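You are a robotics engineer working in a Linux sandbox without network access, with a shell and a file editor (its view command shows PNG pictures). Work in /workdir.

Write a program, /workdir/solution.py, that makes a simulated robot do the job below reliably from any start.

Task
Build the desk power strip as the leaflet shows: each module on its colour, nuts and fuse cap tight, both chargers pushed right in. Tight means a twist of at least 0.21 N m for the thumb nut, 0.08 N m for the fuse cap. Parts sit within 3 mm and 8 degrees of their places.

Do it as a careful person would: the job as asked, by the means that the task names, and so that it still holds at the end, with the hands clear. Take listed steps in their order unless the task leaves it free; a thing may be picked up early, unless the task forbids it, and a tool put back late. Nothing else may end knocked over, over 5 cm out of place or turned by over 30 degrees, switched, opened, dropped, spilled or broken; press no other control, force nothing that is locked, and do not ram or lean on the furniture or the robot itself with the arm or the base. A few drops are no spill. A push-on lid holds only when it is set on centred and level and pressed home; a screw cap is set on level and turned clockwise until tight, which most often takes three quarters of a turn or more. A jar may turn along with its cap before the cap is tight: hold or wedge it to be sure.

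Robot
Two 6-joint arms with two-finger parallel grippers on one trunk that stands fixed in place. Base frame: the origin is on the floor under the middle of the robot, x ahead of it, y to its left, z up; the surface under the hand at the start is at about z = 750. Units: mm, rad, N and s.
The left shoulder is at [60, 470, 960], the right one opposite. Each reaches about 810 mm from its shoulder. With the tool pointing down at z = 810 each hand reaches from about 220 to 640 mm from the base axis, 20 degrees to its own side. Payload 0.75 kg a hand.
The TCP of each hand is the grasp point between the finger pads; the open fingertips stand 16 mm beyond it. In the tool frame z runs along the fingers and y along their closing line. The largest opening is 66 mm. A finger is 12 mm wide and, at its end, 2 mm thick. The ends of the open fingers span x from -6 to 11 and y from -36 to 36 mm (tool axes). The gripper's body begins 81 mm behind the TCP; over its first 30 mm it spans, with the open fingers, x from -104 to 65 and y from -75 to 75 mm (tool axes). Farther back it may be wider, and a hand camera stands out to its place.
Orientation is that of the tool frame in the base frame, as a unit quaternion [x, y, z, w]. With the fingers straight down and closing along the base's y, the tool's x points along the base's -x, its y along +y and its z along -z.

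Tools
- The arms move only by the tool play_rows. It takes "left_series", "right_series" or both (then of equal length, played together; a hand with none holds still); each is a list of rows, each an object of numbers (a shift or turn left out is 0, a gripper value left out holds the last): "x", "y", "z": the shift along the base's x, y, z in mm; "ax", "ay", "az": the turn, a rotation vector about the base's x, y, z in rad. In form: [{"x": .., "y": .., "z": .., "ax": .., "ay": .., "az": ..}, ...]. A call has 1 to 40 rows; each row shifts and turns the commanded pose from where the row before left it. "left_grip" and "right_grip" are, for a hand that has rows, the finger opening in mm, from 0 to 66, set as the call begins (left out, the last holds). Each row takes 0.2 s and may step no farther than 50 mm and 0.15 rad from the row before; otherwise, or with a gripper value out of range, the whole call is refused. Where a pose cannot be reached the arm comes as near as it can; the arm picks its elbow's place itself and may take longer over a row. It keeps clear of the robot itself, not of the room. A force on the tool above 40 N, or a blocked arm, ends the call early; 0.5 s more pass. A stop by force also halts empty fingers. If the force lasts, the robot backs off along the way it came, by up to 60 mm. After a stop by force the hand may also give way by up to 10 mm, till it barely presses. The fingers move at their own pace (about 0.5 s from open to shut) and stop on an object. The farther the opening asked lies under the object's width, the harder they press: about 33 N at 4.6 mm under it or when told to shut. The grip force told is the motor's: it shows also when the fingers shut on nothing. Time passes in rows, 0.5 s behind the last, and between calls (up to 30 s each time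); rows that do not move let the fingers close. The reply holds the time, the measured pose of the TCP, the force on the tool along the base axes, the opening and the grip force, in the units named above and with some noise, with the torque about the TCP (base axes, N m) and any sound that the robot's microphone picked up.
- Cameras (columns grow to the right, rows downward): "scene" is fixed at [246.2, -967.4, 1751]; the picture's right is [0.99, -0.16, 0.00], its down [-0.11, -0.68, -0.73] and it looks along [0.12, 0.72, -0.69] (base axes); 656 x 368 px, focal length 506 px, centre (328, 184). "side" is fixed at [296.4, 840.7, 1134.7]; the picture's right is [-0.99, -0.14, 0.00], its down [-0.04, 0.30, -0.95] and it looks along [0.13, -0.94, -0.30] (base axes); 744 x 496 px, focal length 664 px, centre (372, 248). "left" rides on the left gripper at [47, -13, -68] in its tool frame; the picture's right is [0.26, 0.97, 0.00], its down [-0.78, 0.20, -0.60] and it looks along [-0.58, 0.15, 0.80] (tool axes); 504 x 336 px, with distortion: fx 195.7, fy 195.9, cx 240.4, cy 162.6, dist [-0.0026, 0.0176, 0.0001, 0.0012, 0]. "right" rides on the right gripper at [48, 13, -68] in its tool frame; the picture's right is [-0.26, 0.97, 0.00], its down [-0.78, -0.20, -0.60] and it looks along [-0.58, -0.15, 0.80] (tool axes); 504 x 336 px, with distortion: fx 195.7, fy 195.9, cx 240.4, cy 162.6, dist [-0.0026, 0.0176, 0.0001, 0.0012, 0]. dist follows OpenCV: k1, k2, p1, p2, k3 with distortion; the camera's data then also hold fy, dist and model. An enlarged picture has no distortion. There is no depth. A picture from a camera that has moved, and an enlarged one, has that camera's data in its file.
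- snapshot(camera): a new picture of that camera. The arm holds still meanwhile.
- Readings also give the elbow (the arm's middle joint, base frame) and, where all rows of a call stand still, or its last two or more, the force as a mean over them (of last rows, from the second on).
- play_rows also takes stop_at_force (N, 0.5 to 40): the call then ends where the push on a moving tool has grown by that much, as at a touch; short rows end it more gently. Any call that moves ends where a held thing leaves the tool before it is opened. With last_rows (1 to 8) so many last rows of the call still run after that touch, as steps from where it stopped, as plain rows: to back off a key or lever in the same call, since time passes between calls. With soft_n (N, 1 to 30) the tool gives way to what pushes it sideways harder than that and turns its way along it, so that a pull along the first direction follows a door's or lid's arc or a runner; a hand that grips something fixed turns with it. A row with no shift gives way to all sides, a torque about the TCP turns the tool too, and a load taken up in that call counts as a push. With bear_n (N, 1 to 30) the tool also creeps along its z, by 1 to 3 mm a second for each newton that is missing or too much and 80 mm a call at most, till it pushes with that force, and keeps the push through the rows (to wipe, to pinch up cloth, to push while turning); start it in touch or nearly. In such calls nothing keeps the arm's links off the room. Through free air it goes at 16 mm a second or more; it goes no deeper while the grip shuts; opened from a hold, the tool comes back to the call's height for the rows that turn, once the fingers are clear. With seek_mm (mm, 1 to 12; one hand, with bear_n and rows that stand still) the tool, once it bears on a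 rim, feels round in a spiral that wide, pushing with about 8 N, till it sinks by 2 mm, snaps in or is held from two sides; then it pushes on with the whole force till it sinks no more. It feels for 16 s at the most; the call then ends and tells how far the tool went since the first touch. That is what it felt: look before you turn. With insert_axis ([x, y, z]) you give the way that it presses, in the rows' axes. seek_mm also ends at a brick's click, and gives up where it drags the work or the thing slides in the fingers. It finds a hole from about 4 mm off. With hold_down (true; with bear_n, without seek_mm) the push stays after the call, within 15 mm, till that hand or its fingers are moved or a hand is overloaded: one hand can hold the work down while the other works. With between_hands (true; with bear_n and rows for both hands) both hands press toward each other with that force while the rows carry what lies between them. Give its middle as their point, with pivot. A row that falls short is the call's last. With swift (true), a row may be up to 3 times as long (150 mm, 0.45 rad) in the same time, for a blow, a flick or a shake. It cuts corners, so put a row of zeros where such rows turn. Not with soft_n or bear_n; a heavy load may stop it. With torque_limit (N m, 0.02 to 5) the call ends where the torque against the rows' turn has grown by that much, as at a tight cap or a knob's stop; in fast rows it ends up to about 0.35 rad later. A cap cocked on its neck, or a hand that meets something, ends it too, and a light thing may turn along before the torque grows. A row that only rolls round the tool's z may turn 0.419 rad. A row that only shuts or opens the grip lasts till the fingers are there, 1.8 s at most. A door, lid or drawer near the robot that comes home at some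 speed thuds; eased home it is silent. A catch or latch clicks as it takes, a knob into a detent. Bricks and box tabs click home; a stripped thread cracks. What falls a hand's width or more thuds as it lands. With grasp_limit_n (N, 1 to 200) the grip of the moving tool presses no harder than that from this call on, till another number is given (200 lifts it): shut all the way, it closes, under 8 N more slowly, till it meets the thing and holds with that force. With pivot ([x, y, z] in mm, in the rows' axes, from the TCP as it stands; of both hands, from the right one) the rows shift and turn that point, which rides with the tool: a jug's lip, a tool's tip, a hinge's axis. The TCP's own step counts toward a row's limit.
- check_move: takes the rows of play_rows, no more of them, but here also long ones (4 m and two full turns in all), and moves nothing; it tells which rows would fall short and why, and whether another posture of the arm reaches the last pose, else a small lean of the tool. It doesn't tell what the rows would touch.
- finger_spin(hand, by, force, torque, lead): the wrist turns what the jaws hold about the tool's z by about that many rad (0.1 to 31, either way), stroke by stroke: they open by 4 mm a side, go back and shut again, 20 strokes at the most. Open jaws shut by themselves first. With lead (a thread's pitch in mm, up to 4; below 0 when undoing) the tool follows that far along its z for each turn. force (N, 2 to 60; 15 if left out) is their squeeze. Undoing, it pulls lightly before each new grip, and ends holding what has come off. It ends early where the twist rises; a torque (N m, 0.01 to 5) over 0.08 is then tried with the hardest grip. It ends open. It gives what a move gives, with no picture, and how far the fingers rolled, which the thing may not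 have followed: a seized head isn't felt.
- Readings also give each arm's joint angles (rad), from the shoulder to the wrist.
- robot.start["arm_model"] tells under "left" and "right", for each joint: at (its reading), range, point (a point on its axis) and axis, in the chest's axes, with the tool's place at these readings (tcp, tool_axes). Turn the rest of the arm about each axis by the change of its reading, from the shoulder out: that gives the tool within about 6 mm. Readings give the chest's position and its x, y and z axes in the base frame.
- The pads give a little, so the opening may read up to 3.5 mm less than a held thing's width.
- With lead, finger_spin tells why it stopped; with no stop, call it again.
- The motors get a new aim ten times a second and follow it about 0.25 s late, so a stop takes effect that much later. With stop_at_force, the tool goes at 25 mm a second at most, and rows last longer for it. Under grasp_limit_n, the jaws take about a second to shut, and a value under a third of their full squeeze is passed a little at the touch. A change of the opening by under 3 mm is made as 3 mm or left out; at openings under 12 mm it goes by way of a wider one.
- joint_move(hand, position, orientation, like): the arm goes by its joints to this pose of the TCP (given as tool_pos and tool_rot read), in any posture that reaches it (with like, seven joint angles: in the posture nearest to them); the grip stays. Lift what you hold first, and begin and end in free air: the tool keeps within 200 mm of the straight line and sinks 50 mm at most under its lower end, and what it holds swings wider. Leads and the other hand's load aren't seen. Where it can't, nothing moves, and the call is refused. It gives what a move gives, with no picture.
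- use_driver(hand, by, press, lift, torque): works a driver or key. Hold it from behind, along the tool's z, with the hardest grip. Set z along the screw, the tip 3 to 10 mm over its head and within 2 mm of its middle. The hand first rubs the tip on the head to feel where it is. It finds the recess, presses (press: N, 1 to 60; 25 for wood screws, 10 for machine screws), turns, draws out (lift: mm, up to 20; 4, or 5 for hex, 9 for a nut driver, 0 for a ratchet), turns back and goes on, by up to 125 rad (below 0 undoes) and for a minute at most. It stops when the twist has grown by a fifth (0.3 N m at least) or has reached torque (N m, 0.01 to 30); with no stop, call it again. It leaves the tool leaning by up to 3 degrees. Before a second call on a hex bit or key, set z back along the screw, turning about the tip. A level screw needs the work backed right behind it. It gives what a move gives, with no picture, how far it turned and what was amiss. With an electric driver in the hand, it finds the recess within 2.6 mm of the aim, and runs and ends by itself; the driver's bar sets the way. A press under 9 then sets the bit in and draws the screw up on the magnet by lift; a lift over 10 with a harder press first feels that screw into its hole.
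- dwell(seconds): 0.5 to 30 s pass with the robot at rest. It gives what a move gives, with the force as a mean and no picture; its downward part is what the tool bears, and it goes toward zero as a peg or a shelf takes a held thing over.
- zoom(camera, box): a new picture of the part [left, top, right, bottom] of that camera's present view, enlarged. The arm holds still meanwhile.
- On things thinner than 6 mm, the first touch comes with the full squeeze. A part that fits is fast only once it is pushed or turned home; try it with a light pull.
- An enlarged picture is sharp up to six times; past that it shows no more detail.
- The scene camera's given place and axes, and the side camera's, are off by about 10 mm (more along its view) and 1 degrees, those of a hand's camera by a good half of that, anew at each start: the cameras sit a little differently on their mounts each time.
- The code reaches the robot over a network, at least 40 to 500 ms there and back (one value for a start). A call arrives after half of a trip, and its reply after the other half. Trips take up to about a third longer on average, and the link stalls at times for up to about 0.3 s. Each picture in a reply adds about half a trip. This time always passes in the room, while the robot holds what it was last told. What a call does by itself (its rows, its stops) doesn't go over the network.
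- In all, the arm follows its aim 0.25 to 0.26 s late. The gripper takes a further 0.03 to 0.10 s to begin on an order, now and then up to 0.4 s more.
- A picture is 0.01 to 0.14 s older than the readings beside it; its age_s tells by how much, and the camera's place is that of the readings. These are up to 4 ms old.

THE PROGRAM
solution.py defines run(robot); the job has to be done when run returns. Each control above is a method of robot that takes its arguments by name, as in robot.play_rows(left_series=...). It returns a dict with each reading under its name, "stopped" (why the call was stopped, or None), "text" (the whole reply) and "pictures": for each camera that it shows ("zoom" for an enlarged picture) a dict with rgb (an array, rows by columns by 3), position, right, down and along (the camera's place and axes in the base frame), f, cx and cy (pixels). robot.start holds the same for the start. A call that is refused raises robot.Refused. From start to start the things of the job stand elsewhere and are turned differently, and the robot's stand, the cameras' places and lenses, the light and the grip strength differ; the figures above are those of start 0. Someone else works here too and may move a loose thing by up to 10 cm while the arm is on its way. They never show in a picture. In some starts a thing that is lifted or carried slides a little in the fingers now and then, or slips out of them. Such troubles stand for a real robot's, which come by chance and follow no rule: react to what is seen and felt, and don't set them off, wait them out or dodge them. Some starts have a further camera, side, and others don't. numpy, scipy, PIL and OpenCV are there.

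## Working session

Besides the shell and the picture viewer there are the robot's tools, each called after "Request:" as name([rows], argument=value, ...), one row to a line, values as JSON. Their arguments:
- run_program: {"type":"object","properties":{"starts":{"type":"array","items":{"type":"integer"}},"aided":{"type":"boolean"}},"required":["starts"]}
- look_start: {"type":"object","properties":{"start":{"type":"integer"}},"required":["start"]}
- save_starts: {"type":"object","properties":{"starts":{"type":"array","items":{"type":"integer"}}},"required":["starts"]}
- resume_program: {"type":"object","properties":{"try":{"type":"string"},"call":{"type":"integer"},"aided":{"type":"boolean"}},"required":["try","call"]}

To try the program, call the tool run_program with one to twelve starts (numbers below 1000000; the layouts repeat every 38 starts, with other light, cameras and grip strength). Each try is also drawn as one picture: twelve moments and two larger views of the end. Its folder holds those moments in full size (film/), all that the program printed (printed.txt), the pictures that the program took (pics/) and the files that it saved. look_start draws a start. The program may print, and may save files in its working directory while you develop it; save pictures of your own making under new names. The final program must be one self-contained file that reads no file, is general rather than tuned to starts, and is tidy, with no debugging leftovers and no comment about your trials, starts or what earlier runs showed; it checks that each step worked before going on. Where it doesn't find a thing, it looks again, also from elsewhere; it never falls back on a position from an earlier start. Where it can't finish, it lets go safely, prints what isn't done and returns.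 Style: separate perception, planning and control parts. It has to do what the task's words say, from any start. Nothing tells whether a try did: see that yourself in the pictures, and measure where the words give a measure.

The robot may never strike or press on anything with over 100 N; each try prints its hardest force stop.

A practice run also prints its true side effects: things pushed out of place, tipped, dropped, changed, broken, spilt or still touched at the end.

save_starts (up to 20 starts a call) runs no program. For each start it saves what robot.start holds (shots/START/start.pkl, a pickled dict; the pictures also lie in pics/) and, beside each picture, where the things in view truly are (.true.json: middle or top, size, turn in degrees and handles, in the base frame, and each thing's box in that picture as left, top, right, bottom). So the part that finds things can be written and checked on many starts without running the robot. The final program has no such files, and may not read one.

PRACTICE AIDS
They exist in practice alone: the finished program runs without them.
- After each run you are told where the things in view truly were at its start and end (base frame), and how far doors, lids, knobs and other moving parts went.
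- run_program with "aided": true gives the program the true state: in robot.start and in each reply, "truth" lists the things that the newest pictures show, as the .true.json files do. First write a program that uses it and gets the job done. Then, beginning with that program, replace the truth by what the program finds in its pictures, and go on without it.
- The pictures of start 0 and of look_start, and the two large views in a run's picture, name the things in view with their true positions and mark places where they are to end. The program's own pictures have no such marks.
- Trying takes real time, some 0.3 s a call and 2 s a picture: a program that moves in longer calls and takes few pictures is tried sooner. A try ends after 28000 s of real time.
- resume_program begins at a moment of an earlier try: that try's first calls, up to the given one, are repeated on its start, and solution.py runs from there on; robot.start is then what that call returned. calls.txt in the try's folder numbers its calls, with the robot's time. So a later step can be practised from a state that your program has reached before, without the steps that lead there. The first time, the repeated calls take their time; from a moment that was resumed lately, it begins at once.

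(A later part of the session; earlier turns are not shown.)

```bash
cd /workdir && cat src/h_world.py src/i_plan.py src/j_stance.py src/n_survey.py
```

```text
# ======================================================================================
# Planning: the things in the room, and free ways between them.
# ======================================================================================

class Part:
    """A thing of the kit: where it was last seen, whether that is sure, and its seat once it is fitted."""

    def __init__(self, kind, T=None):
        self.kind, self.shape = kind, SHAPES[kind]
        self.pose, self.sure, self.seat, self.tight, self.jammed = T, False, None, False, False

    @property
    def body(self):
        return self.shape, self.pose

    @property
    def middle(self):
        return apply(self.pose, self.shape.centre)


def slab(*corners):
    """The solid between two heights, each given as (z, least x, most x, least y, most y)."""
    shape = Shape(grain=4000.0)
    shape.solid([(x, y, z) for z, *ends in corners for x in ends[:2] for y in ends[2:]])
    return shape


# In the board's frame: the table, the room left to the leaflet and to what stands beside it,
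# and the room in which the loose parts lie.
TABLE = slab((-100, -1500, 1500, -190, 900), (-6, -1500, 1500, -190, 900))
LEAFLET = slab((-6, -300, 200, 215, 900), (270, -300, 200, 345, 900))
BACKDROP = slab((-6, -1500, 1500, 315, 900), (400, -1500, 1500, 315, 900))
UNEXPLORED = slab((-6, -560, 560, -190, 300), (75, -560, 560, -190, 300))


def clearance(bodies, obstacles, enough=20.0):
    """How near the bodies come to the obstacles, up to enough. Coarse bodies count as thicker."""
    least = enough
    for obstacle, place in obstacles:
        back = inverse(place)
        for shape, T in bodies:
            within, thicker = back @ T, max(0.0, 0.5 * shape.grain - 4.5)
            outside = np.maximum(np.abs(apply(within, shape.centre) - obstacle.centre) - obstacle.half, 0)
            if norm(outside) - shape.radius - thicker < least:
                least = obstacle.gap(apply(within, shape.skin), least + thicker) - thicker
    return least


def between(a, b, step=10.0, angle=0.06):
    """Poses on the straight way from a (left out) to b."""
    way = difference(b, a)
    count = max(1, math.ceil(norm(way[:3]) / step), math.ceil(norm(way[3:]) / angle))
    return [nudged(a, way * k / count) for k in range(1, count + 1)]


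def joint_line(a, b):
    """Joint angles on the way from a (left out) to b, in steps that move the gripper by little."""
    count = max(1, math.ceil(norm((b - a) * (600, 600, 400, 200, 220, 130)) / 22))
    return [a + (b - a) * k / count for k in range(1, count + 1)]


def free_way(side, start, goal, bodies_at, obstacles):
    """Joint angles from start to goal along which the arm and its load keep clear, or None."""
    ends = [(q, clearance(bodies_at(q), obstacles, 22.0)) for q in (start, goal)]
    tools = [forward(side, q) for q in (start, goal)]

    def needed(q):
        here = forward(side, q)
        away = [np.abs(difference(here, tool)) @ (1, 1, 1, 60, 60, 60) for tool in tools]
        return min(18.0, *(room - 1.5 + 0.12 * way for (_, room), way in zip(ends, away)))

    def raised(tool, lift):
        return joints_for(side, drawn_in(side, shifted(tool, lift * EZ)))

    routes = [[]] + [[raised(tool, lift) for tool in tools] for lift in (40, 90, 160)]
    chance = np.random.default_rng(0)
    for _ in range(40):
        shifts = chance.normal((-60, 0, 100), (70, 80, 50), (2, 3))
        routes.append([joints_for(side, drawn_in(side, shifted(tool, by))) for tool, by in zip(tools, shifts)])
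    for route in routes:
        corners = [start] + route + [goal]
        way = [q for a, b in zip(corners, corners[1:]) for q in joint_line(a, b)]
        if all(((q > JOINT_LOW) & (q < JOINT_HIGH)).all() for q in route) and all(
                clearance(bodies_at(q), obstacles, 20.0) >= needed(q) for q in way):
            return way
    return None


# ======================================================================================
# Planning: grasps, and the way of a part through the hands to its seat.
# ======================================================================================

# A grasp is the tool's pose in the part's frame, the part's width between the pads, and a cost if it is poor.
Grasp = collections.namedtuple("Grasp", "tool width cost", defaults=[0.0])
PAD, AXIAL_PAD, TIP_PAD = np.array([3.3, 0, 11.0]), np.array([0, 0, 11.0]), np.array([3.3, 0, 14.2])
FROM_ABOVE = (0, 10, -10, 20, -20, 30, -30, 38, -38, 46, -46, 54, -54)
FROM_SIDE = (90, -90, 75, -75, 105, -105, 120, -120)
FROM_BELOW = (180, 160, 200, 135, 225)
HOVER, OPEN = 45.0, 66.0


def grasps(point, closing, width, leans, pad=PAD, cost=0.0):
    """Grasps at a point of a part, leaned about the closing line by these angles from its top.

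    From above, the fingertips reach equally far down at every lean.
    """
    found = []
    for lean in np.radians(leans):
        approach = rot(closing * lean) @ -EZ
        rotation = np.c_[cross(closing, approach), closing, approach]
        rise = 5.4 * abs(math.sin(lean)) + 5 * (math.cos(lean) - 1) if abs(lean) < 60 * DEG else 0
        found.append(Grasp(pose(point + rise * EZ - rotation @ pad, rotation), width, cost))
    return found


GRASPS = {
    **dict.fromkeys(POCKETS, grasps(29 * EZ, EX, 35, FROM_ABOVE) + grasps(29 * EZ, EY, 38, FROM_ABOVE)
                    + grasps(10 * EZ, EX, 42, FROM_SIDE + FROM_BELOW) + grasps(10 * EZ, EY, 45, FROM_SIDE + FROM_BELOW)),
    "cover": [grasp for x in (-112, -56, 56, 112) for grasp in grasps((x, 0, 7.8), EX, 19, FROM_ABOVE[:11])],
    "nut": grasps(11 * EZ, EY, 28, FROM_ABOVE + FROM_SIDE, AXIAL_PAD) + grasps(8.5 * EZ, EY, 28, FROM_BELOW, AXIAL_PAD),
    "fuse": grasps(26 * EZ, EY, 6.3, FROM_ABOVE) + grasps(7 * EZ, EY, 6.3, FROM_SIDE[:6], TIP_PAD),
    "cap": (grasps(28 * EZ, EY, 26, FROM_ABOVE, AXIAL_PAD) + grasps(10 * EZ, EY, 26, FROM_SIDE)
            + grasps(8 * EZ, EY, 26, FROM_BELOW, AXIAL_PAD)),
    "charger": [grasp for closing, width in ((EY, 36), (EX, 26))
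                for grasp in grasps(43 * EZ, closing, width, FROM_ABOVE) + grasps(26 * EZ, closing, width, FROM_SIDE)]
    + grasps(25 * EZ, EX, 26, FROM_BELOW)
    + [grasp for z, out, sign in itertools.product((22, 34, 46), (0, 9.5), (-1, 1))
       for grasp in grasps((sign * out, 0, z), EY, 36, sign * np.array((75, 90, 105)), cost=0.3 + out / 10)]}
LEAN_COSTS = {"nut": 5.0, "fuse": 4.0, "cap": 5.0, "charger": 3.0}
LAYING_COST, PASSING_COST = 1.5, 2.5


def symmetries(kind, step=15):
    """The turns that leave a part as it was."""
    turns = [turn(EZ * angle * DEG) for angle in range(0, 360, step if kind in ROUND else 180)]
    middle = pose(SHAPES[kind].centre)
    ends = [np.eye(4), middle @ turn(EY * math.pi) @ inverse(middle)] if kind == "fuse" else [np.eye(4)]
    return np.array([end @ spin for end in ends for spin in turns])


def free_spots(board, things):
    """Free spots on the board's near side, those in its middle first."""
    spots = []
    for x, y in sorted(itertools.product(range(-240, 241, 20), range(-130, -29, 20)),
                       key=lambda spot: abs(spot[0]) + 0.8 * abs(spot[1] + 105)):
        spot = apply(board, (x, y, 10))
        if (len(spots) < 6 and all(norm(spot - other) > 55 for other in spots)
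                and all(shape.gap(apply(inverse(T), [spot]), 52) >= 52 for shape, T in things)):
            spots.append(spot)
    return spots


def laying_places(kind, board, things):
    """Poses in which a part can be laid on the board."""
    rests = [rest for rest in RESTS[kind] if kind != "cover" and (kind not in POCKETS or rest is not UPSIDE_DOWN)]
    rotations = [board[:3, :3] @ about_z(yaw * DEG) @ rest for rest in rests
                 for yaw in ([0] if kind in ROUND and abs(rest[2, 2]) > 0.9 else range(0, 360, 30))]
    return [resting(kind, rotation, spot, BOARD_Z) for spot in free_spots(board, things) for rotation in rotations]


def meeting_place(shape, giver, given, taken, spare, obstacles):
    """The cost and the pose of a part in which it can go from one hand's grasp to the other's, or None."""
    taker, back = OTHER[giver], pose(-HOVER * EZ)
    for giver_back, taker_back in ((0, 0), (0, 20), (20, 0)):
        if clearance(gripper_bodies(giver, given.tool @ pose(-giver_back * EZ), given.width + spare),
                     gripper_bodies(taker, taken.tool @ pose(-taker_back * EZ), taken.width + spare), 4.0) < 3.0:
            return None
    a, b = given.tool[:3, 2], taken.tool[:3, 2]
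    across = unit(a - b)
    down = unit(a + b) if norm(a + b) > 0.1 else unit(cross(given.tool[:3, 1], across))
    in_part = pose(shape.centre, np.c_[across, down, cross(across, down)])
    inward = -OUTWARD[giver] * EY
    level = np.c_[inward, -EZ, cross(inward, -EZ)]
    places = np.array([pose((x, 0, z), rot((slope, 0, yaw)) @ about_y(spin * DEG) @ level)
                       for x in (330, 400, 470) for z in (880, 930, 980) for spin in range(0, 360, 15)
                       for slope in (0, -0.4, 0.4) for yaw in (0, -0.4, 0.4)]) @ inverse(in_part)
    costs = (places[:, 2, 3] - 880) / 400
    for side, grasp in ((giver, given), (taker, taken)):
        costs = costs + (strain(side, places @ grasp.tool, 20) + strain(side, places @ grasp.tool @ back, 20)) / 4
    for k in np.argsort(costs)[:min(25, np.isfinite(costs).sum())]:
        arms = [arm_bodies(side, joints_for(side, places[k] @ grasp.tool), grasp.width + spare)
                for side, grasp in ((giver, given), (taker, taken))]
        if clearance(arms[0] + arms[1], obstacles) > 18 and clearance(arms[0][2:], arms[1][2:]) > 8:
            return costs[k], places[k]
    return None


# What to do next: "pick", "lay", "pass" or "seat"; by which hand (for "pass", the taker) and with
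# which grasp; the part's pose meanwhile; and how much wider than the part the jaws may open.
Step = collections.namedtuple("Step", "action side grasp pose spare")


class Route:
    """The cheapest chain of picks, layings-down and hand-overs that takes a part to one of its seats.

    The graph's nodes are places of the part and holds of a hand on it. Reach is known for all
    links at the outset; whether the hands find room is tried only along the cheapest chain.
    """

    def __init__(self, part, held, seats, layings, obstacles, spare):
        """held is the side and the grasp that hold the part now, if any; that hold needs no margins."""
        self.part, self.obstacles, self.spare, self.held = part, obstacles, spare, held and held[1]
        self.holds = [(side, grasp) for side in SIDES for grasp in GRASPS[part.kind]] + ([held] if held else [])
        self.places = np.array([part.pose] + seats + layings)
        self.turns = symmetries(part.kind)
        self.first_hold, self.ends = len(self.places), np.arange(1, 1 + len(seats))
        size = self.first_hold + len(self.holds)
        self.start = size - 1 if held else 0
        self.options = np.stack([self._hold_costs(side, grasp) for side, grasp in self.holds], 1)
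        self.costs = np.full((size, size), np.inf)
        self.costs[:self.first_hold, self.first_hold:] = self.options.min(2)
        self.costs[self.first_hold:, :self.first_hold] = self.options.min(2).T
        self.costs[self.first_hold:, self.first_hold:] = self._passing_costs()
        self.costs[self.ends] = self.costs[:, 0] = self.costs[:, self.start] = np.inf
        self.steps = {}

    def _hold_costs(self, side, grasp):
        """The cost of this hold at each place, for each of the part's symmetries."""
        tools = self.places[:, None] @ self.turns @ grasp.tool
        lean = np.arccos(np.clip(-tools[..., 2, 2], -1, 1))
        weights = np.full((len(self.places), 1), 1.8)
        weights[self.ends] = LEAN_COSTS.get(self.part.kind, 1.8)
        costs = np.where(lean < 56 * DEG, 0.01 + grasp.cost + weights * lean ** 2, np.inf)
        costs[self.ends[-1] + 1:] += LAYING_COST / 2
        upright = np.isfinite(costs)
        for lift in (0, HOVER):
            costs[upright] += strain(side, pose(lift * EZ) @ tools[upright], -3 if grasp is self.held else 3) / 2
        return costs

    def _passing_costs(self):
        approaches = np.array([grasp.tool[:3, 2] for _, grasp in self.holds])
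        turned = approaches @ symmetries(self.part.kind, 90)[:, :3, :3].transpose(0, 2, 1)
        opposed = (approaches @ turned.transpose(0, 2, 1)).min(0) < math.cos(74 * DEG)
        left = np.array([side == "left" for side, _ in self.holds])
        return np.where(opposed & (left[:, None] != left) & (self.part.kind != "cover"), PASSING_COST, np.inf)

    def _try_hold(self, place, hold, action):
        side, grasp = self.holds[hold]
        costs = self.options[place, hold]
        spare = min(self.spare, 8.0) if action == "seat" else self.spare
        lowest, room = (3.5, -0.5) if grasp is self.held else (0, self.spare / 10)
        for k in np.argsort(costs)[:min(8, np.isfinite(costs).sum())]:
            T = self.places[place] @ self.turns[k]
            if all(clearance(gripper_bodies(side, shifted(T @ grasp.tool, lift * EZ), grasp.width + spare),
                             self.obstacles, 3.0) > room for lift in (lowest, 15, 30)):
                return costs[k], Step(action, side, grasp, T, spare)
        return np.inf, None

    def _try_passing(self, first, second):
        (giver, given), (taker, grasp) = self.holds[first], self.holds[second]
        best = np.inf, None
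        for T in symmetries(self.part.kind, 90):
            taken = Grasp(T @ grasp.tool, grasp.width)
            if angle_between(given.tool[:3, 2], taken.tool[:3, 2]) > 74 * DEG:
                found = meeting_place(self.part.shape, giver, given, taken, self.spare, self.obstacles)
                if found and PASSING_COST + found[0] / 4 < best[0]:
                    best = PASSING_COST + found[0] / 4, Step("pass", taker, taken, found[1], self.spare)
        return best

    def _try(self, a, b):
        if a < self.first_hold:
            return self._try_hold(a, b - self.first_hold, "pick")
        if b < self.first_hold:
            return self._try_hold(b, a - self.first_hold, "seat" if b in self.ends else "lay")
        return self._try_passing(a - self.first_hold, b - self.first_hold)

    def plan(self):
        """The steps of the cheapest chain, or None if there is no chain."""
        for _ in range(400):
            totals, before = dijkstra(self.costs, indices=self.start, return_predecessors=True)
            chain = [self.ends[totals[self.ends].argmin()]]
            if totals[chain[0]] == np.inf:
                break
            while chain[0] != self.start:
                chain.insert(0, before[chain[0]])
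            links = list(zip(chain, chain[1:]))
            untried = [link for link in links if link not in self.steps]
            if not untried:
                return [self.steps[link] for link in links]
            link = min(untried, key=min)
            self.costs[link], self.steps[link] = self._try(*link)
        return None


# ======================================================================================
# Planning: where a hand stands to look, to turn a screw part, and to hold the strip down.
# ======================================================================================

DOWN = np.diag([-1.0, 1.0, -1.0])
SIGHT_MARK = np.array([12.0, 0.0, 22.0])
FINGERTIP = np.array([3.3, 0.0, 16.0])


def leaned(roll, lean, sideways):
    """The tool's rotation: down, rolled, then leaned ahead and to the side by so many degrees."""
    return rot((sideways * DEG, -lean * DEG, 0)) @ about_z(roll * DEG) @ DOWN


ATTITUDES = np.array([pose(rotation=leaned(roll, lean, sideways)) for roll in range(-150, 181, 30)
                      for lean in (-30, -15, 0, 15, 30, 45, 60) for sideways in (-50, -33, -16, 0, 16, 33, 50)])


def ahead_of(side, point):
    """The frame at a point whose x leads level away from the shoulder."""
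    return flat_pose(*point, math.atan2(*(point - SHOULDER[side])[1::-1]))


def watching(mount, distance):
    """The shift of the tool off a target that its camera is to see just beyond the fingertips."""
    eye = mount[:3, 3]
    return pose(-eye - distance * unit(SIGHT_MARK - eye))


def vantage(side, mount, point, wishes, distances, obstacles, screens):
    """A pose from which the hand's camera sees a point past the screens, nearly from a wished direction."""
    tools = np.concatenate([ahead_of(side, point) @ ATTITUDES @ watching(mount, far) for far in distances])
    eyes = (tools @ mount)[:, :3, 3]
    astray = np.arccos(np.clip(unit(eyes - point) @ np.transpose(wishes), -1, 1)).min(1)
    costs = 4 * astray ** 2 + np.linalg.norm(eyes - point, axis=1) / 300 + 0.3 * strain(side, tools, 15)
    ball, best = around(point, 7.0), (np.inf, None)
    for k in np.argsort(costs)[:min(250, np.isfinite(costs).sum())]:
        if costs[k] >= best[0]:
            break
        hidden = np.zeros(len(ball), bool)
        for shape, T in screens:
            hidden |= shape.hides(apply(inverse(T), ball), apply(inverse(T), eyes[k]), 0.0)
        cost = costs[k] + 4 * hidden.mean()
        if cost < best[0] and clearance(arm_bodies(side, joints_for(side, tools[k]), OPEN), obstacles, 25.0) > 20:
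            best = cost, tools[k]
    return best[1]


# A hand's grasp on a screw part, and the spins of that grasp at which a stroke begins and ends.
Stroke = collections.namedtuple("Stroke", "side grasp first last")
STROKE_SPARE = 10.0


def best_stroke(part, obstacles):
    """The longest clockwise stroke with the least lean that a hand can make on a part, or None."""
    step, best = 5 * DEG, (0.0, None)
    spins = np.array([turn(-EZ * k * step) for k in range(72)])
    for side, grasp in itertools.product(SIDES, GRASPS[part.kind][:9]):
        tools = part.pose @ spins @ grasp.tool
        fine = np.isfinite(strain(side, tools, 3) + strain(side, pose(20 * EZ) @ tools))
        weight = 1 / (1 + ((math.pi - tilt_of(grasp.tool)) / 0.25) ** 2)
        if fine.sum() * weight > best[0]:
            for k in np.flatnonzero(fine):
                fine[k] = clearance(gripper_bodies(side, tools[k], grasp.width + STROKE_SPARE), obstacles, 4.0) > 2
            for first in np.flatnonzero(fine & ~np.roll(fine, 1)):
                count = min(np.roll(fine, -first).argmin() - 2, 62)
                if count * weight > best[0]:
                    best = count * weight, Stroke(side, grasp, -(first + 0.5) * step, -(first + 0.5 + count) * step)
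    return best[1]


def pressing_pose(side, points, obstacles):
    """The pose in which a shut hand best presses down on one of the points, or None."""
    tools = np.concatenate([ahead_of(side, point) @ ATTITUDES for point in points]) @ pose(-FINGERTIP)
    lean = np.arccos(np.clip(-tools[:, 2, 2], -1, 1))
    costs = np.where(lean < 40 * DEG, 6 * lean ** 2 + strain(side, tools, 8) + strain(side, pose(HOVER * EZ) @ tools), np.inf)
    for k in np.argsort(costs)[:min(150, np.isfinite(costs).sum())]:
        if clearance(arm_bodies(side, joints_for(side, shifted(tools[k], 8 * EZ)), 0.0), obstacles, 6.0) > 4:
            return tools[k]
    return None


# ======================================================================================
# The survey: look at the board from many sides and learn what the readings are off by.
# ======================================================================================

# Where to look (along the board toward the hand's own end, across it), from how far,
# and the tool's roll, lean and sideways lean in degrees.
SURVEY = ((120, 20, 320, 0, -10, 0), (330, 60, 290, 45, 0, 0), (330, 60, 260, -55, 15, 0),
          (220, 60, 230, -110, 10, 20), (60, -70, 270, -70, 0, 0), (20, 35, 270, 0, 40, 0),
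          (-30, -50, 280, 50, 15, 0), (110, 35, 220, 105, 20, -20), (300, 70, 250, 100, -10, 10),
          (170, 35, 210, 10, 0, -25), (150, 35, 220, -30, 30, 25))


def survey(cell):
    """Calibrates the rig on the board and the housing, and returns the views that were taken."""
    rig, locks, views = cell.rig, [], []
    cell.board.pose = rough_board(cell.first_views)

    def lock(view):
        sure = sum(other.camera == view.camera for other, _ in locks) > 2 or view.camera not in SIDES
        found = lock_on_kit(view, cell.board.pose, (4 if sure else 9) * DEG)
        if found is not None:
            locks.append((view, found))
            cell.board.pose = rig.agree_with(locks, cell.board.pose)

    for view in sorted(cell.first_views, key=lambda view: view.camera in SIDES):
        lock(view)
    for side in ("right", "left"):
        hand, sign = cell.hands[side], OUTWARD[side]
        cell.park(cell.other(hand))
        for along, across, distance, roll, lean, sideways in SURVEY:
            target = apply(cell.board.pose, (-sign * along, across, 20))
            attitude = ahead_of(side, target) @ pose(rotation=leaned(sign * roll, lean, sign * sideways))
            goal = drawn_in(side, attitude @ watching(rig.mount(side), distance), 25.0)
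            if strain(side, goal) < np.inf and clearance(hand.bodies(joints_for(side, goal)), cell.obstacles(hand)) > 15:
                cell.travel(hand, goal)
                views.append(cell.picture(side))
                lock(views[-1])
        if sum(view.camera == side for view, _ in locks) < 5:
            raise Trouble(f"the {side} hand's camera did not make out the board")
    cell.park(cell.hands["left"])
    corners = [(x, y, 0) for x in (-500, 500) for y in (-200, 240)]
    for camera in cell.fixed_cameras:
        views.append(cell.picture(camera, apply(cell.board.pose, corners)))
        lock(views[-1])
    cell.housing.pose = cell.board.pose @ pose(ON_BOARD["housing"])
    for reach in (7, 5, 3.5, 2.5, 2.5):
        support = rig.adjust(views, [cell.board, cell.housing], reach)
    if support < 0.5:
        raise Trouble("the pictures do not agree on the board")
    cell.housing.sure = True
    return views
```

```bash
cd /workdir && cat src/g_find.py src/c_arm.py
```

```text
# ======================================================================================
# Perception: finding the loose parts by their colours and their edges.
# ======================================================================================

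def ramp(values, none, full):
    return np.clip((values - none) / (full - none), 0, 1)


def likeness(colour, rgb, board_light):
    """How much these pixel values look like a colour, from 0 to 1."""
    r, g, b = np.moveaxis(np.log(rgb + 8), -1, 0)
    light = rgb.mean(-1) / board_light
    grey = ramp(np.abs(r - g), 0.3, 0.17) * ramp(np.abs(b - g), 0.4, 0.25)
    return {"yellow": ramp(g - b, 0.45, 0.75) * ramp(r - g, -0.15, 0) * ramp(r - g, 0.8, 0.55),
            "red": ramp(r - g, 0.5, 0.8),
            "green": ramp(g - r, 0.4, 0.6) * ramp(g - b, 0.22, 0.42),
            "blue": ramp(b - g, 0.2, 0.4),
            "white": grey * ramp(light, 0.9, 1.5),
            "black": grey * ramp(light, 1.1, 0.7)}[colour]


def colour_at(colour, view, points):
    """How much the view shows a colour at each of these points."""
    sample = view.rgb[::4, ::4]
    board = sample[greenness(sample) > 0.7]
    light = np.median(board.mean(1)) if len(board) > 200 else 65.0
    return likeness(colour, view.look_up(view.smooth, view.project(points)), light)


def colour_match(kind, T, views, others):
    """How much a part at this pose has its kind's colour in the views."""
    tinted, shares = SHAPES["fuse body" if kind == "fuse" else kind], []
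    for view in views:
        eye = apply(inverse(T), view.eye)
        facing = (unit(eye - tinted.skin) * tinted.normals).sum(1) > 0.3
        points = (tinted.skin - tinted.normals)[facing][::3]
        points = apply(T, points[~SHAPES[kind].hides(points, eye, -1.5)])
        shares += list(colour_at(COLOURS[kind], view, points[view.shows(points, others)]))
    return np.mean(shares) if shares else 0.3


def banding(T, views, others):
    """How much the metal ends of a fuse at this pose differ from its body in the views."""
    contrasts = []
    for view in views:
        toward = 3.0 * unit(apply(inverse(T), view.eye) * (1, 1, 0))
        for end, body in ((3, 9), (29, 23)):
            points = apply(T, [about_z(a) @ toward + z * EZ for z in (end, body) for a in (-0.6, 0, 0.6)])
            if view.shows(points, others).all():
                metal, white = view.look_up(view.smooth, view.project(points)).reshape(2, 3, 3)
                contrasts.append(np.abs(metal - white).mean() / (white.mean() + 8))
    return np.mean(contrasts) if contrasts else 0.2


def ground_at(board, point):
    """The height of the board or the table under a point."""
    return BOARD_Z if (np.abs(apply(inverse(board), point)[:2]) < BOARD_SIZE / 2).all() else TABLE_Z


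def top_at(point, bodies, board):
    """The height of what is uppermost under a point."""
    ground = ground_at(board, point)
    plumb = np.array([(point[0], point[1], ground + z) for z in range(0, 100, 2)])
    hidden = np.zeros(len(plumb), bool)
    for shape, T in bodies:
        hidden |= shape.hides(apply(inverse(T), plumb), apply(inverse(T), plumb[-1] + 100 * EZ), 0.0)
    return ground + 2.0 * hidden.sum()


def resting(kind, rotation, point, ground):
    """The pose of a part that lies on the ground, turned so, with its middle over the point."""
    shape = SHAPES[kind]
    lowest = ((shape.skin - shape.centre) @ rotation[2]).min()
    return pose((point[0], point[1], ground - lowest), rotation) @ pose(-shape.centre)


def trued(kind, T):
    """The same pose, a round part being spun about its axis till its y lies level."""
    if kind not in ROUND or math.sin(tilt_of(T)) < 0.02:
        return T
    return T @ turn(EZ * math.atan2(T[2, 1], T[2, 0]))


def unspun(kind, T, before):
    """The same pose, a round part being spun about its axis as it was before."""
    return pose(T[:3, 3], turn_onto(before[:3, 2], T[:3, 2]) @ before[:3, :3]) if kind in ROUND else T


def stands(kind, board):
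    return [board @ pose((x, y, IN_STAND[kind])) for x, y in STANDS.get(kind, ())]


def laid_flat(kind, T, board):
    """The pose in which a part near T lies flat on the ground or in its stand, or None if it doesn't."""
    T = trued(kind, T)
    middle = apply(T, SHAPES[kind].centre)
    axis = np.abs(T[2, :3]).argmax()
    up = T[:3, axis] * np.sign(T[2, axis])
    sunk = IN_STAND.get(kind, 0.0) if T[2, 2] > 0.9 else 0.0
    flat = resting(kind, turn_onto(up, EZ) @ T[:3, :3], middle, ground_at(board, middle) + sunk)
    off = difference(flat @ pose(SHAPES[kind].centre), T @ pose(SHAPES[kind].centre))
    return flat if abs(off[2]) < 2.5 and norm(off[3:]) * SHAPES[kind].radius < 2.0 else None


def likely_rotations(kind, usual):
    """The ways in which a part may be turned: as it mostly lies, or else in any way."""
    if not usual:
        count = 70 if kind in ROUND else 160
        rotations = list(Rotation.random(count, random_state=1).as_matrix())
    else:
        rotations = []
    for rest in USUAL_RESTS[kind] if usual else RESTS[kind]:
        upright = abs(rest[2, 2]) > 0.9
        yaws = [0] if upright and kind in ROUND else range(0, 180 if upright else 360, 15)
        rotations += [about_z(yaw * DEG) @ rest for yaw in yaws]
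    return rotations


def best_views(views, point, others, count):
    """The hands' views that show the surroundings of a point best."""
    ball = point + 14 * np.vstack([np.eye(3), -np.eye(3)[:2]])
    views = [view for view in views if view.camera in SIDES]
    worth = [view.shows(ball, others).mean() ** 2 * min(view.scale(point), 1.5) for view in views]
    return [views[k] for k in np.argsort(worth)[::-1][:count] if worth[k] > 0.05]


def credit(kind, fit, views, others):
    """How well the views bear out a part at a fitted pose, from 0 to 1."""
    colour = ramp(colour_match(kind, fit.pose, views, others), 0.05, 0.35) if kind in COLOURS else 1.0
    bands = ramp(banding(fit.pose, views, others), 0.06, 0.16) if kind == "fuse" else 1.0
    return fit.support * colour * bands * ramp(fit.count, 15, 60)


Sighting = collections.namedtuple("Sighting", "score kind pose")
LOOSE_SIGMA, SNUG_SIGMA = (6, 6, 5, 0.2, 0.2, 0.2), (0.5, 0.5, 0.5, 0.02, 0.02, 0.02)


def fuse_in_stand(T, views, others):
    """The sighting of a fuse in the stand at T; others are the bodies around it, but for the board."""
    fit = fit_pose(SHAPES["stood fuse"], T, views, (3, 3, 1, 0.01, 0.01, 0.01), 7, others)
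    others = others + [(SHAPES["board"], fit.pose @ pose((*-np.array(STANDS["fuse"][0]), 0)))]
    alone = fit_pose(SHAPES["fuse"], fit.pose, views, SNUG_SIGMA, 3, others)
    return Sighting(credit("fuse", alone, views, others), "fuse", fit.pose)


def sunken(shape, T, board):
    points = apply(T, shape.skin)
    lowest = points[points[:, 2].argmin()]
    return lowest[2] < ground_at(board, lowest) - 5


def rough_poses(kind, point, grounds, views, others, usual):
    """A few poses near a point, on one of these grounds, from which to fit a part."""
    shape = SHAPES[kind]
    starts = [resting(kind, rotation, point, ground) for ground in grounds for rotation in likely_rotations(kind, usual)]
    shifts = np.array([(x, y, z) for x in steps_within(16, 4) for y in steps_within(16, 4)
                       for z in ((0,) if usual else (0, 6))])
    starts = promising(shape, starts, shifts, views[:3], 4.0, others, 3 if usual else 12)
    if usual:
        return starts
    tips = np.random.default_rng(0).normal(0, 0.2, (12, 3))
    starts += [swung(T, apply(T, shape.centre), tip) for T in starts for tip in tips]
    return promising(shape, starts, np.array(list(itertools.product((-3, 0, 3), repeat=3))), views, 3.0, others, 6)


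def identify(kind, point, views, board, others, usual, seats=()):
    """The best pose for a part of this kind near a point, where it may also be in a stand or in one of the seats."""
    shape, around_it = SHAPES[kind], others + [(SHAPES["board"], board)]
    views = best_views(views, point, around_it, 6)
    if not views:
        return Sighting(0.0, kind, None)
    starts = [T for T in stands(kind, board) + list(seats) if norm(T[:2, 3] - point[:2]) < 30]
    if kind == "fuse" and starts and starts[0][2, 3] < BOARD_Z + 1:
        stood = fuse_in_stand(starts.pop(0), views, others)
        if stood.score > 0.5:
            return stood._replace(score=max(stood.score, 0.7))
    beneath = [point] if usual else np.vstack([point, around(point, 14.0)])
    grounds = {ground_at(board, point)} | {top_at(spot, others, board) for spot in beneath}
    starts += rough_poses(kind, point, sorted(grounds), views, around_it, usual)
    fits = [fit_pose(shape, T, views, LOOSE_SIGMA, 6, around_it) for T in starts]
    fits = [fit for fit in fits if not sunken(shape, fit.pose, board)] or fits
    fit = fit_pose(shape, best_fit(fits).pose, views, LOOSE_SIGMA, 3, around_it)
    return Sighting(credit(kind, fit, views, around_it), kind, fit.pose)


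def likely_spots(colours, views, board, others):
    """For each colour, the places where the views show it together with edges, the likeliest first."""
    xs, ys = np.arange(-620, 621, 5.0), np.arange(-190, 301, 5.0)
    on_board = np.stack(np.meshgrid(xs, ys, [18.0], indexing="ij"), -1).reshape(-1, 3)
    grid, free = apply(board, on_board), np.ones(len(on_board), bool)
    for shape, T in others:
        free &= (np.abs(apply(inverse(T), grid - 10 * EZ) - shape.centre) > shape.half + 3).any(1)
    seen, busy, tinted = np.zeros(len(grid)), np.zeros(len(grid)), np.zeros((len(colours), len(grid)))
    for view in views:
        beyond = grid + (grid - view.eye) * 16 / (view.eye[2] - grid[:, 2:])
        shown = view.shows(beyond, others, 4.0) & free
        points = grid[shown]
        seen[shown] += 1
        busy[shown] += view.look_up(cv2.blur(np.linalg.norm(view.field(1.0), axis=2), (5, 5)), view.project(points))
        for row, colour in zip(tinted, colours):
            row[shown] += colour_at(colour, view, points)

    def spread(values, width):
        return cv2.GaussianBlur((values / (seen + 0.5)).reshape(len(xs), len(ys)), (0, 0), width)

    def without_ridges(image):
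        ridges = [cv2.morphologyEx(image, cv2.MORPH_OPEN, np.ones(size, np.uint8)) for size in ((17, 1), (1, 17))]
        return (image - np.maximum(*ridges)).ravel()

    near_board = 1 / (1 + (np.maximum(np.abs(on_board[:, :2]) - BOARD_SIZE / 2, 0) ** 2).sum(1) / 60 ** 2)
    spots = {}
    for row, colour in zip(tinted, colours):
        standing_out = np.maximum(spread(row, 1.5) - (0.5 if colour == "white" else 1.0) * spread(row, 7.0), 0)
        worth = without_ridges(standing_out * spread(busy, 2.0) ** (2 if colour == "white" else 1)) * near_board
        spots[colour] = []
        while len(spots[colour]) < 7 and worth.max() > 0.004:
            spots[colour].append(grid[worth.argmax()])
            worth[np.linalg.norm(grid - spots[colour][-1], axis=1) < 30] = 0
    return spots


def overlaps(sighting, others, board):
    """Whether a sighted part would reach deep into another body, or into a stand that isn't its own."""
    shape = SHAPES[sighting.kind]
    core = apply(sighting.pose, shape.centre + 0.6 * (shape.skin - shape.centre))
    others = others + [(SHAPES["board"], board)] * (sighting.kind not in STANDS)
    return any(other.gap(apply(inverse(place), core), 1.0) < 0 for other, place in others)


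def find_parts(kinds, views, board, others):
    """Sightings of as many of these parts as the views show; others are the bodies known on the board."""
    wanted, others, found = list(kinds), list(others), []

    def accept(sightings, least):
        for sighting in sorted(sightings, key=lambda sighting: -sighting.score):
            if sighting.score > least and sighting.kind in wanted and not overlaps(sighting, others, board):
                wanted.remove(sighting.kind)
                others.append((SHAPES[sighting.kind], sighting.pose))
                found.append(sighting)

    for usual, count, least in ((True, 6, 0.65), (True, 6, 0.57), (False, 3, 0.53)):
        colours, sightings = sorted({COLOURS[kind] for kind in wanted}), []
        for colour, spots in likely_spots(colours, views, board, others).items() if colours else ():
            for spot in spots[:count]:
                if all(norm(apply(seen.pose, SHAPES[seen.kind].centre) - spot) > 34 for seen in found):
                    sightings += [identify(kind, spot, views, board, others, usual)
                                  for kind in sorted(set(wanted)) if COLOURS[kind] == colour]
                    accept(sightings, 0.75)
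        accept(sightings, least)
    return found


def find_leaflet(views, board, others):
    """The pose of the leaflet behind the board, or None if the views don't show it."""
    shape, guess = SHAPES["leaflet"], board @ pose((-50, 225, TABLE_Z - BOARD_Z))
    views = sorted(views, key=lambda view: -len(visible_edges(view, shape, guess)[0]))[:5]
    fit = track(shape, guess, views, (8, 8, 1, 0.003, 0.003, 0.03), 70, 0.22, others, (0, 40, 70))
    return fit.pose if fit.support > 0.53 else None


def pocket_places(views, housing):
    """For each kind of module, where along the housing the pockets of its colour lie."""
    kinds = [kind for kind, xs in POCKETS.items() for _ in xs]
    patch = np.array([(x, y, POCKET_FLOOR + 0.3) for x in (-7, 0, 7) for y in (-7, 0, 7)])
    match = 0.1 * np.eye(len(kinds))
    for k, x in enumerate(POCKET_XS):
        points = apply(housing, patch + x * EX)
        shown = [(view, points[view.shows(points, [(SHAPES["housing"], housing)])]) for view in views]
        for n, kind in enumerate(kinds):
            match[n, k] += np.concatenate([[0]] + [colour_at(COLOURS[kind], *pair) for pair in shown]).mean()
    places = collections.defaultdict(list)
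    for n, k in zip(*linear_sum_assignment(match, maximize=True)):
        places[kinds[n]].append(POCKET_XS[k])
    return dict(places)


def hollowness(view, T, others):
    """How much darker than its rim the middle of the cap's lower end looks, or None if that is out of sight."""
    if unit(view.eye - T[:3, 3]) @ T[:3, 2] > -0.3:
        return None
    T = track(SHAPES["cap"], T, [view], (2, 2, 1, 0.03, 0.03, 0.03), 6, 0.0, others, axes=view.pose[:3, :3]).pose
    angles = np.arange(24) * math.pi / 12
    ring = np.c_[np.cos(angles), np.sin(angles), 0 * angles]
    levels = []
    for points in (np.vstack([2 * ring, 5 * ring]), 10.5 * ring):
        points = apply(T, points - 0.3 * EZ)
        shown = view.shows(points, others)
        if shown.mean() < 0.6:
            return None
        levels.append(np.median(view.look_up(view.smooth, view.project(points[shown])).mean(1)) + 4)
    return 1 - levels[0] / levels[1]


def cap_right_way(T, views, others):
    """The cap's pose with its lower end where the views show the hollow, or None if they can't tell."""
    middle = pose(SHAPES["cap"].centre)
    both = [T, T @ middle @ turn(EY * math.pi) @ inverse(middle)]
    seen = [[value for view in views if (value := hollowness(view, end, others)) is not None] for end in both]
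    depths = [np.mean(values) if values else 0.25 for values in seen]
    return both[int(np.argmax(depths))] if abs(depths[0] - depths[1]) > 0.08 else None


# ======================================================================================
# The arms' kinematics.
# ======================================================================================

SIDES = ("left", "right")
SHOULDER = {"left": np.array([60.0, 470.0, 960.0]), "right": np.array([60.0, -470.0, 960.0])}
OTHER = {"left": "right", "right": "left"}
OUTWARD = {"left": 1, "right": -1}
JOINT_LOW = np.array([-3.054, -1.815, 0.2, -3.054, -1.83, -3.054])
JOINT_HIGH = np.array([3.054, 1.222, 3.107, 3.054, 2.2, 3.054])
EASY_LOW = np.array([-2.9, -1.65, 0.4, -2.0, 0.25, -2.88])
EASY_HIGH = np.array([2.9, 1.18, 2.9, 2.0, 2.03, 2.88])
ELBOW = np.array([59.55, 0.0, 300.0])
FOREARM, HAND = 300.0, 199.7
UPPER_ARM, ELBOW_BEND = math.hypot(ELBOW[0], ELBOW[2]), math.atan2(ELBOW[0], ELBOW[2])
LEAST_STRETCH, MOST_STRETCH = 230.0, 593.0


def chain(side, q):
    """The tool's pose at the joint angles q, a point on each joint's axis, and the axes."""
    waist = about_z(q[0])
    upper = waist @ about_y(q[1])
    fore = upper @ about_y(q[2]) @ about_z(q[3])
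    hand = fore @ about_y(q[4]) @ about_z(q[5])
    elbow = SHOULDER[side] + upper @ ELBOW
    wrist = elbow + FOREARM * fore[:, 2]
    points = np.array([SHOULDER[side], SHOULDER[side], elbow, wrist, wrist, wrist])
    axes = np.array([EZ, waist[:, 1], waist[:, 1], fore[:, 2], fore[:, 1], hand[:, 2]])
    return pose(wrist + HAND * hand[:, 2], hand), points, axes


def forward(side, q):
    return chain(side, q)[0]


def jacobian(side, q, point):
    """How a point that rides with the tool shifts and turns with each joint."""
    _, points, axes = chain(side, q)
    return np.vstack([np.cross(axes, point - points).T, axes.T])


def weight_torques(side, q):
    """What the arm's own weight asks of each joint, in N m."""
    T, points, axes = chain(side, q)
    links = ((points[1:3].mean(0), 8.0, 2), (points[2:4].mean(0), 7.0, 3), (apply(T, -120 * EZ), 10.0, 6))
    return sum((np.arange(6) < borne_by) * cross(axes, centre - points)[:, 2] * weight / -1000
               for centre, weight, borne_by in links)


def wrist_from_shoulder(side, T):
    return T[..., :3, 3] - HAND * T[..., :3, 2] - SHOULDER[side]


def joints_for(side, T):
    """The joint angles (elbow up, wrist bent down) that put the tool at T, or as near as can be."""
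    x, y, z = np.moveaxis(wrist_from_shoulder(side, T), -1, 0)
    cosine = (x * x + y * y + z * z - UPPER_ARM ** 2 - FOREARM ** 2) / (2 * UPPER_ARM * FOREARM)
    bend, waist = np.arccos(np.clip(cosine, -1, 1)), np.arctan2(y, x)
    lift = np.arctan2(np.hypot(x, y), z) - np.arctan2(FOREARM * np.sin(bend), UPPER_ARM + FOREARM * np.cos(bend))
    cw, sw, cp, sp = np.cos(waist), np.sin(waist), np.cos(lift + bend), np.sin(lift + bend)
    forearm = np.stack([cw * cp, sw * cp, -sp, -sw, cw, 0 * cw, cw * sp, sw * sp, cp], -1)
    R = forearm.reshape(T.shape[:-2] + (3, 3)) @ T[..., :3, :3]
    return np.stack([waist, lift - ELBOW_BEND, bend + ELBOW_BEND, np.arctan2(R[..., 1, 2], R[..., 0, 2]),
                     np.arccos(np.clip(R[..., 2, 2], -1, 1)), np.arctan2(R[..., 2, 1], -R[..., 2, 0])], -1)


def strain(side, T, spare=0.0):
    """How awkward these poses of the tool are for an arm; infinite where it doesn't get there with ease."""
    q, far = joints_for(side, T), np.linalg.norm(wrist_from_shoulder(side, T), axis=-1)
    easy = (((q > EASY_LOW) & (q < EASY_HIGH - spare / 300)).all(-1)
            & (far > LEAST_STRETCH) & (far < MOST_STRETCH - spare))
    cost = (0.25 * q[..., 3] ** 2 + np.maximum(0.6 - q[..., 4], 0) + 0.02 * q[..., 5] ** 2
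            + (np.maximum(far - 550, 0) / 60) ** 2 + (np.maximum(q[..., 1] - 1.05, 0) / 0.2) ** 2)
    return np.where(easy, cost, np.inf)


def drawn_in(side, T, spare=10.0):
    """The pose, shifted level toward the shoulder as far as it takes to be within reach."""
    wrist = wrist_from_shoulder(side, T)
    most = math.sqrt(max((MOST_STRETCH - spare) ** 2 - wrist[2] ** 2, 1.0))
    return shifted(T, np.r_[wrist[:2], 0] * min(0.0, most / norm(wrist[:2]) - 1))
```

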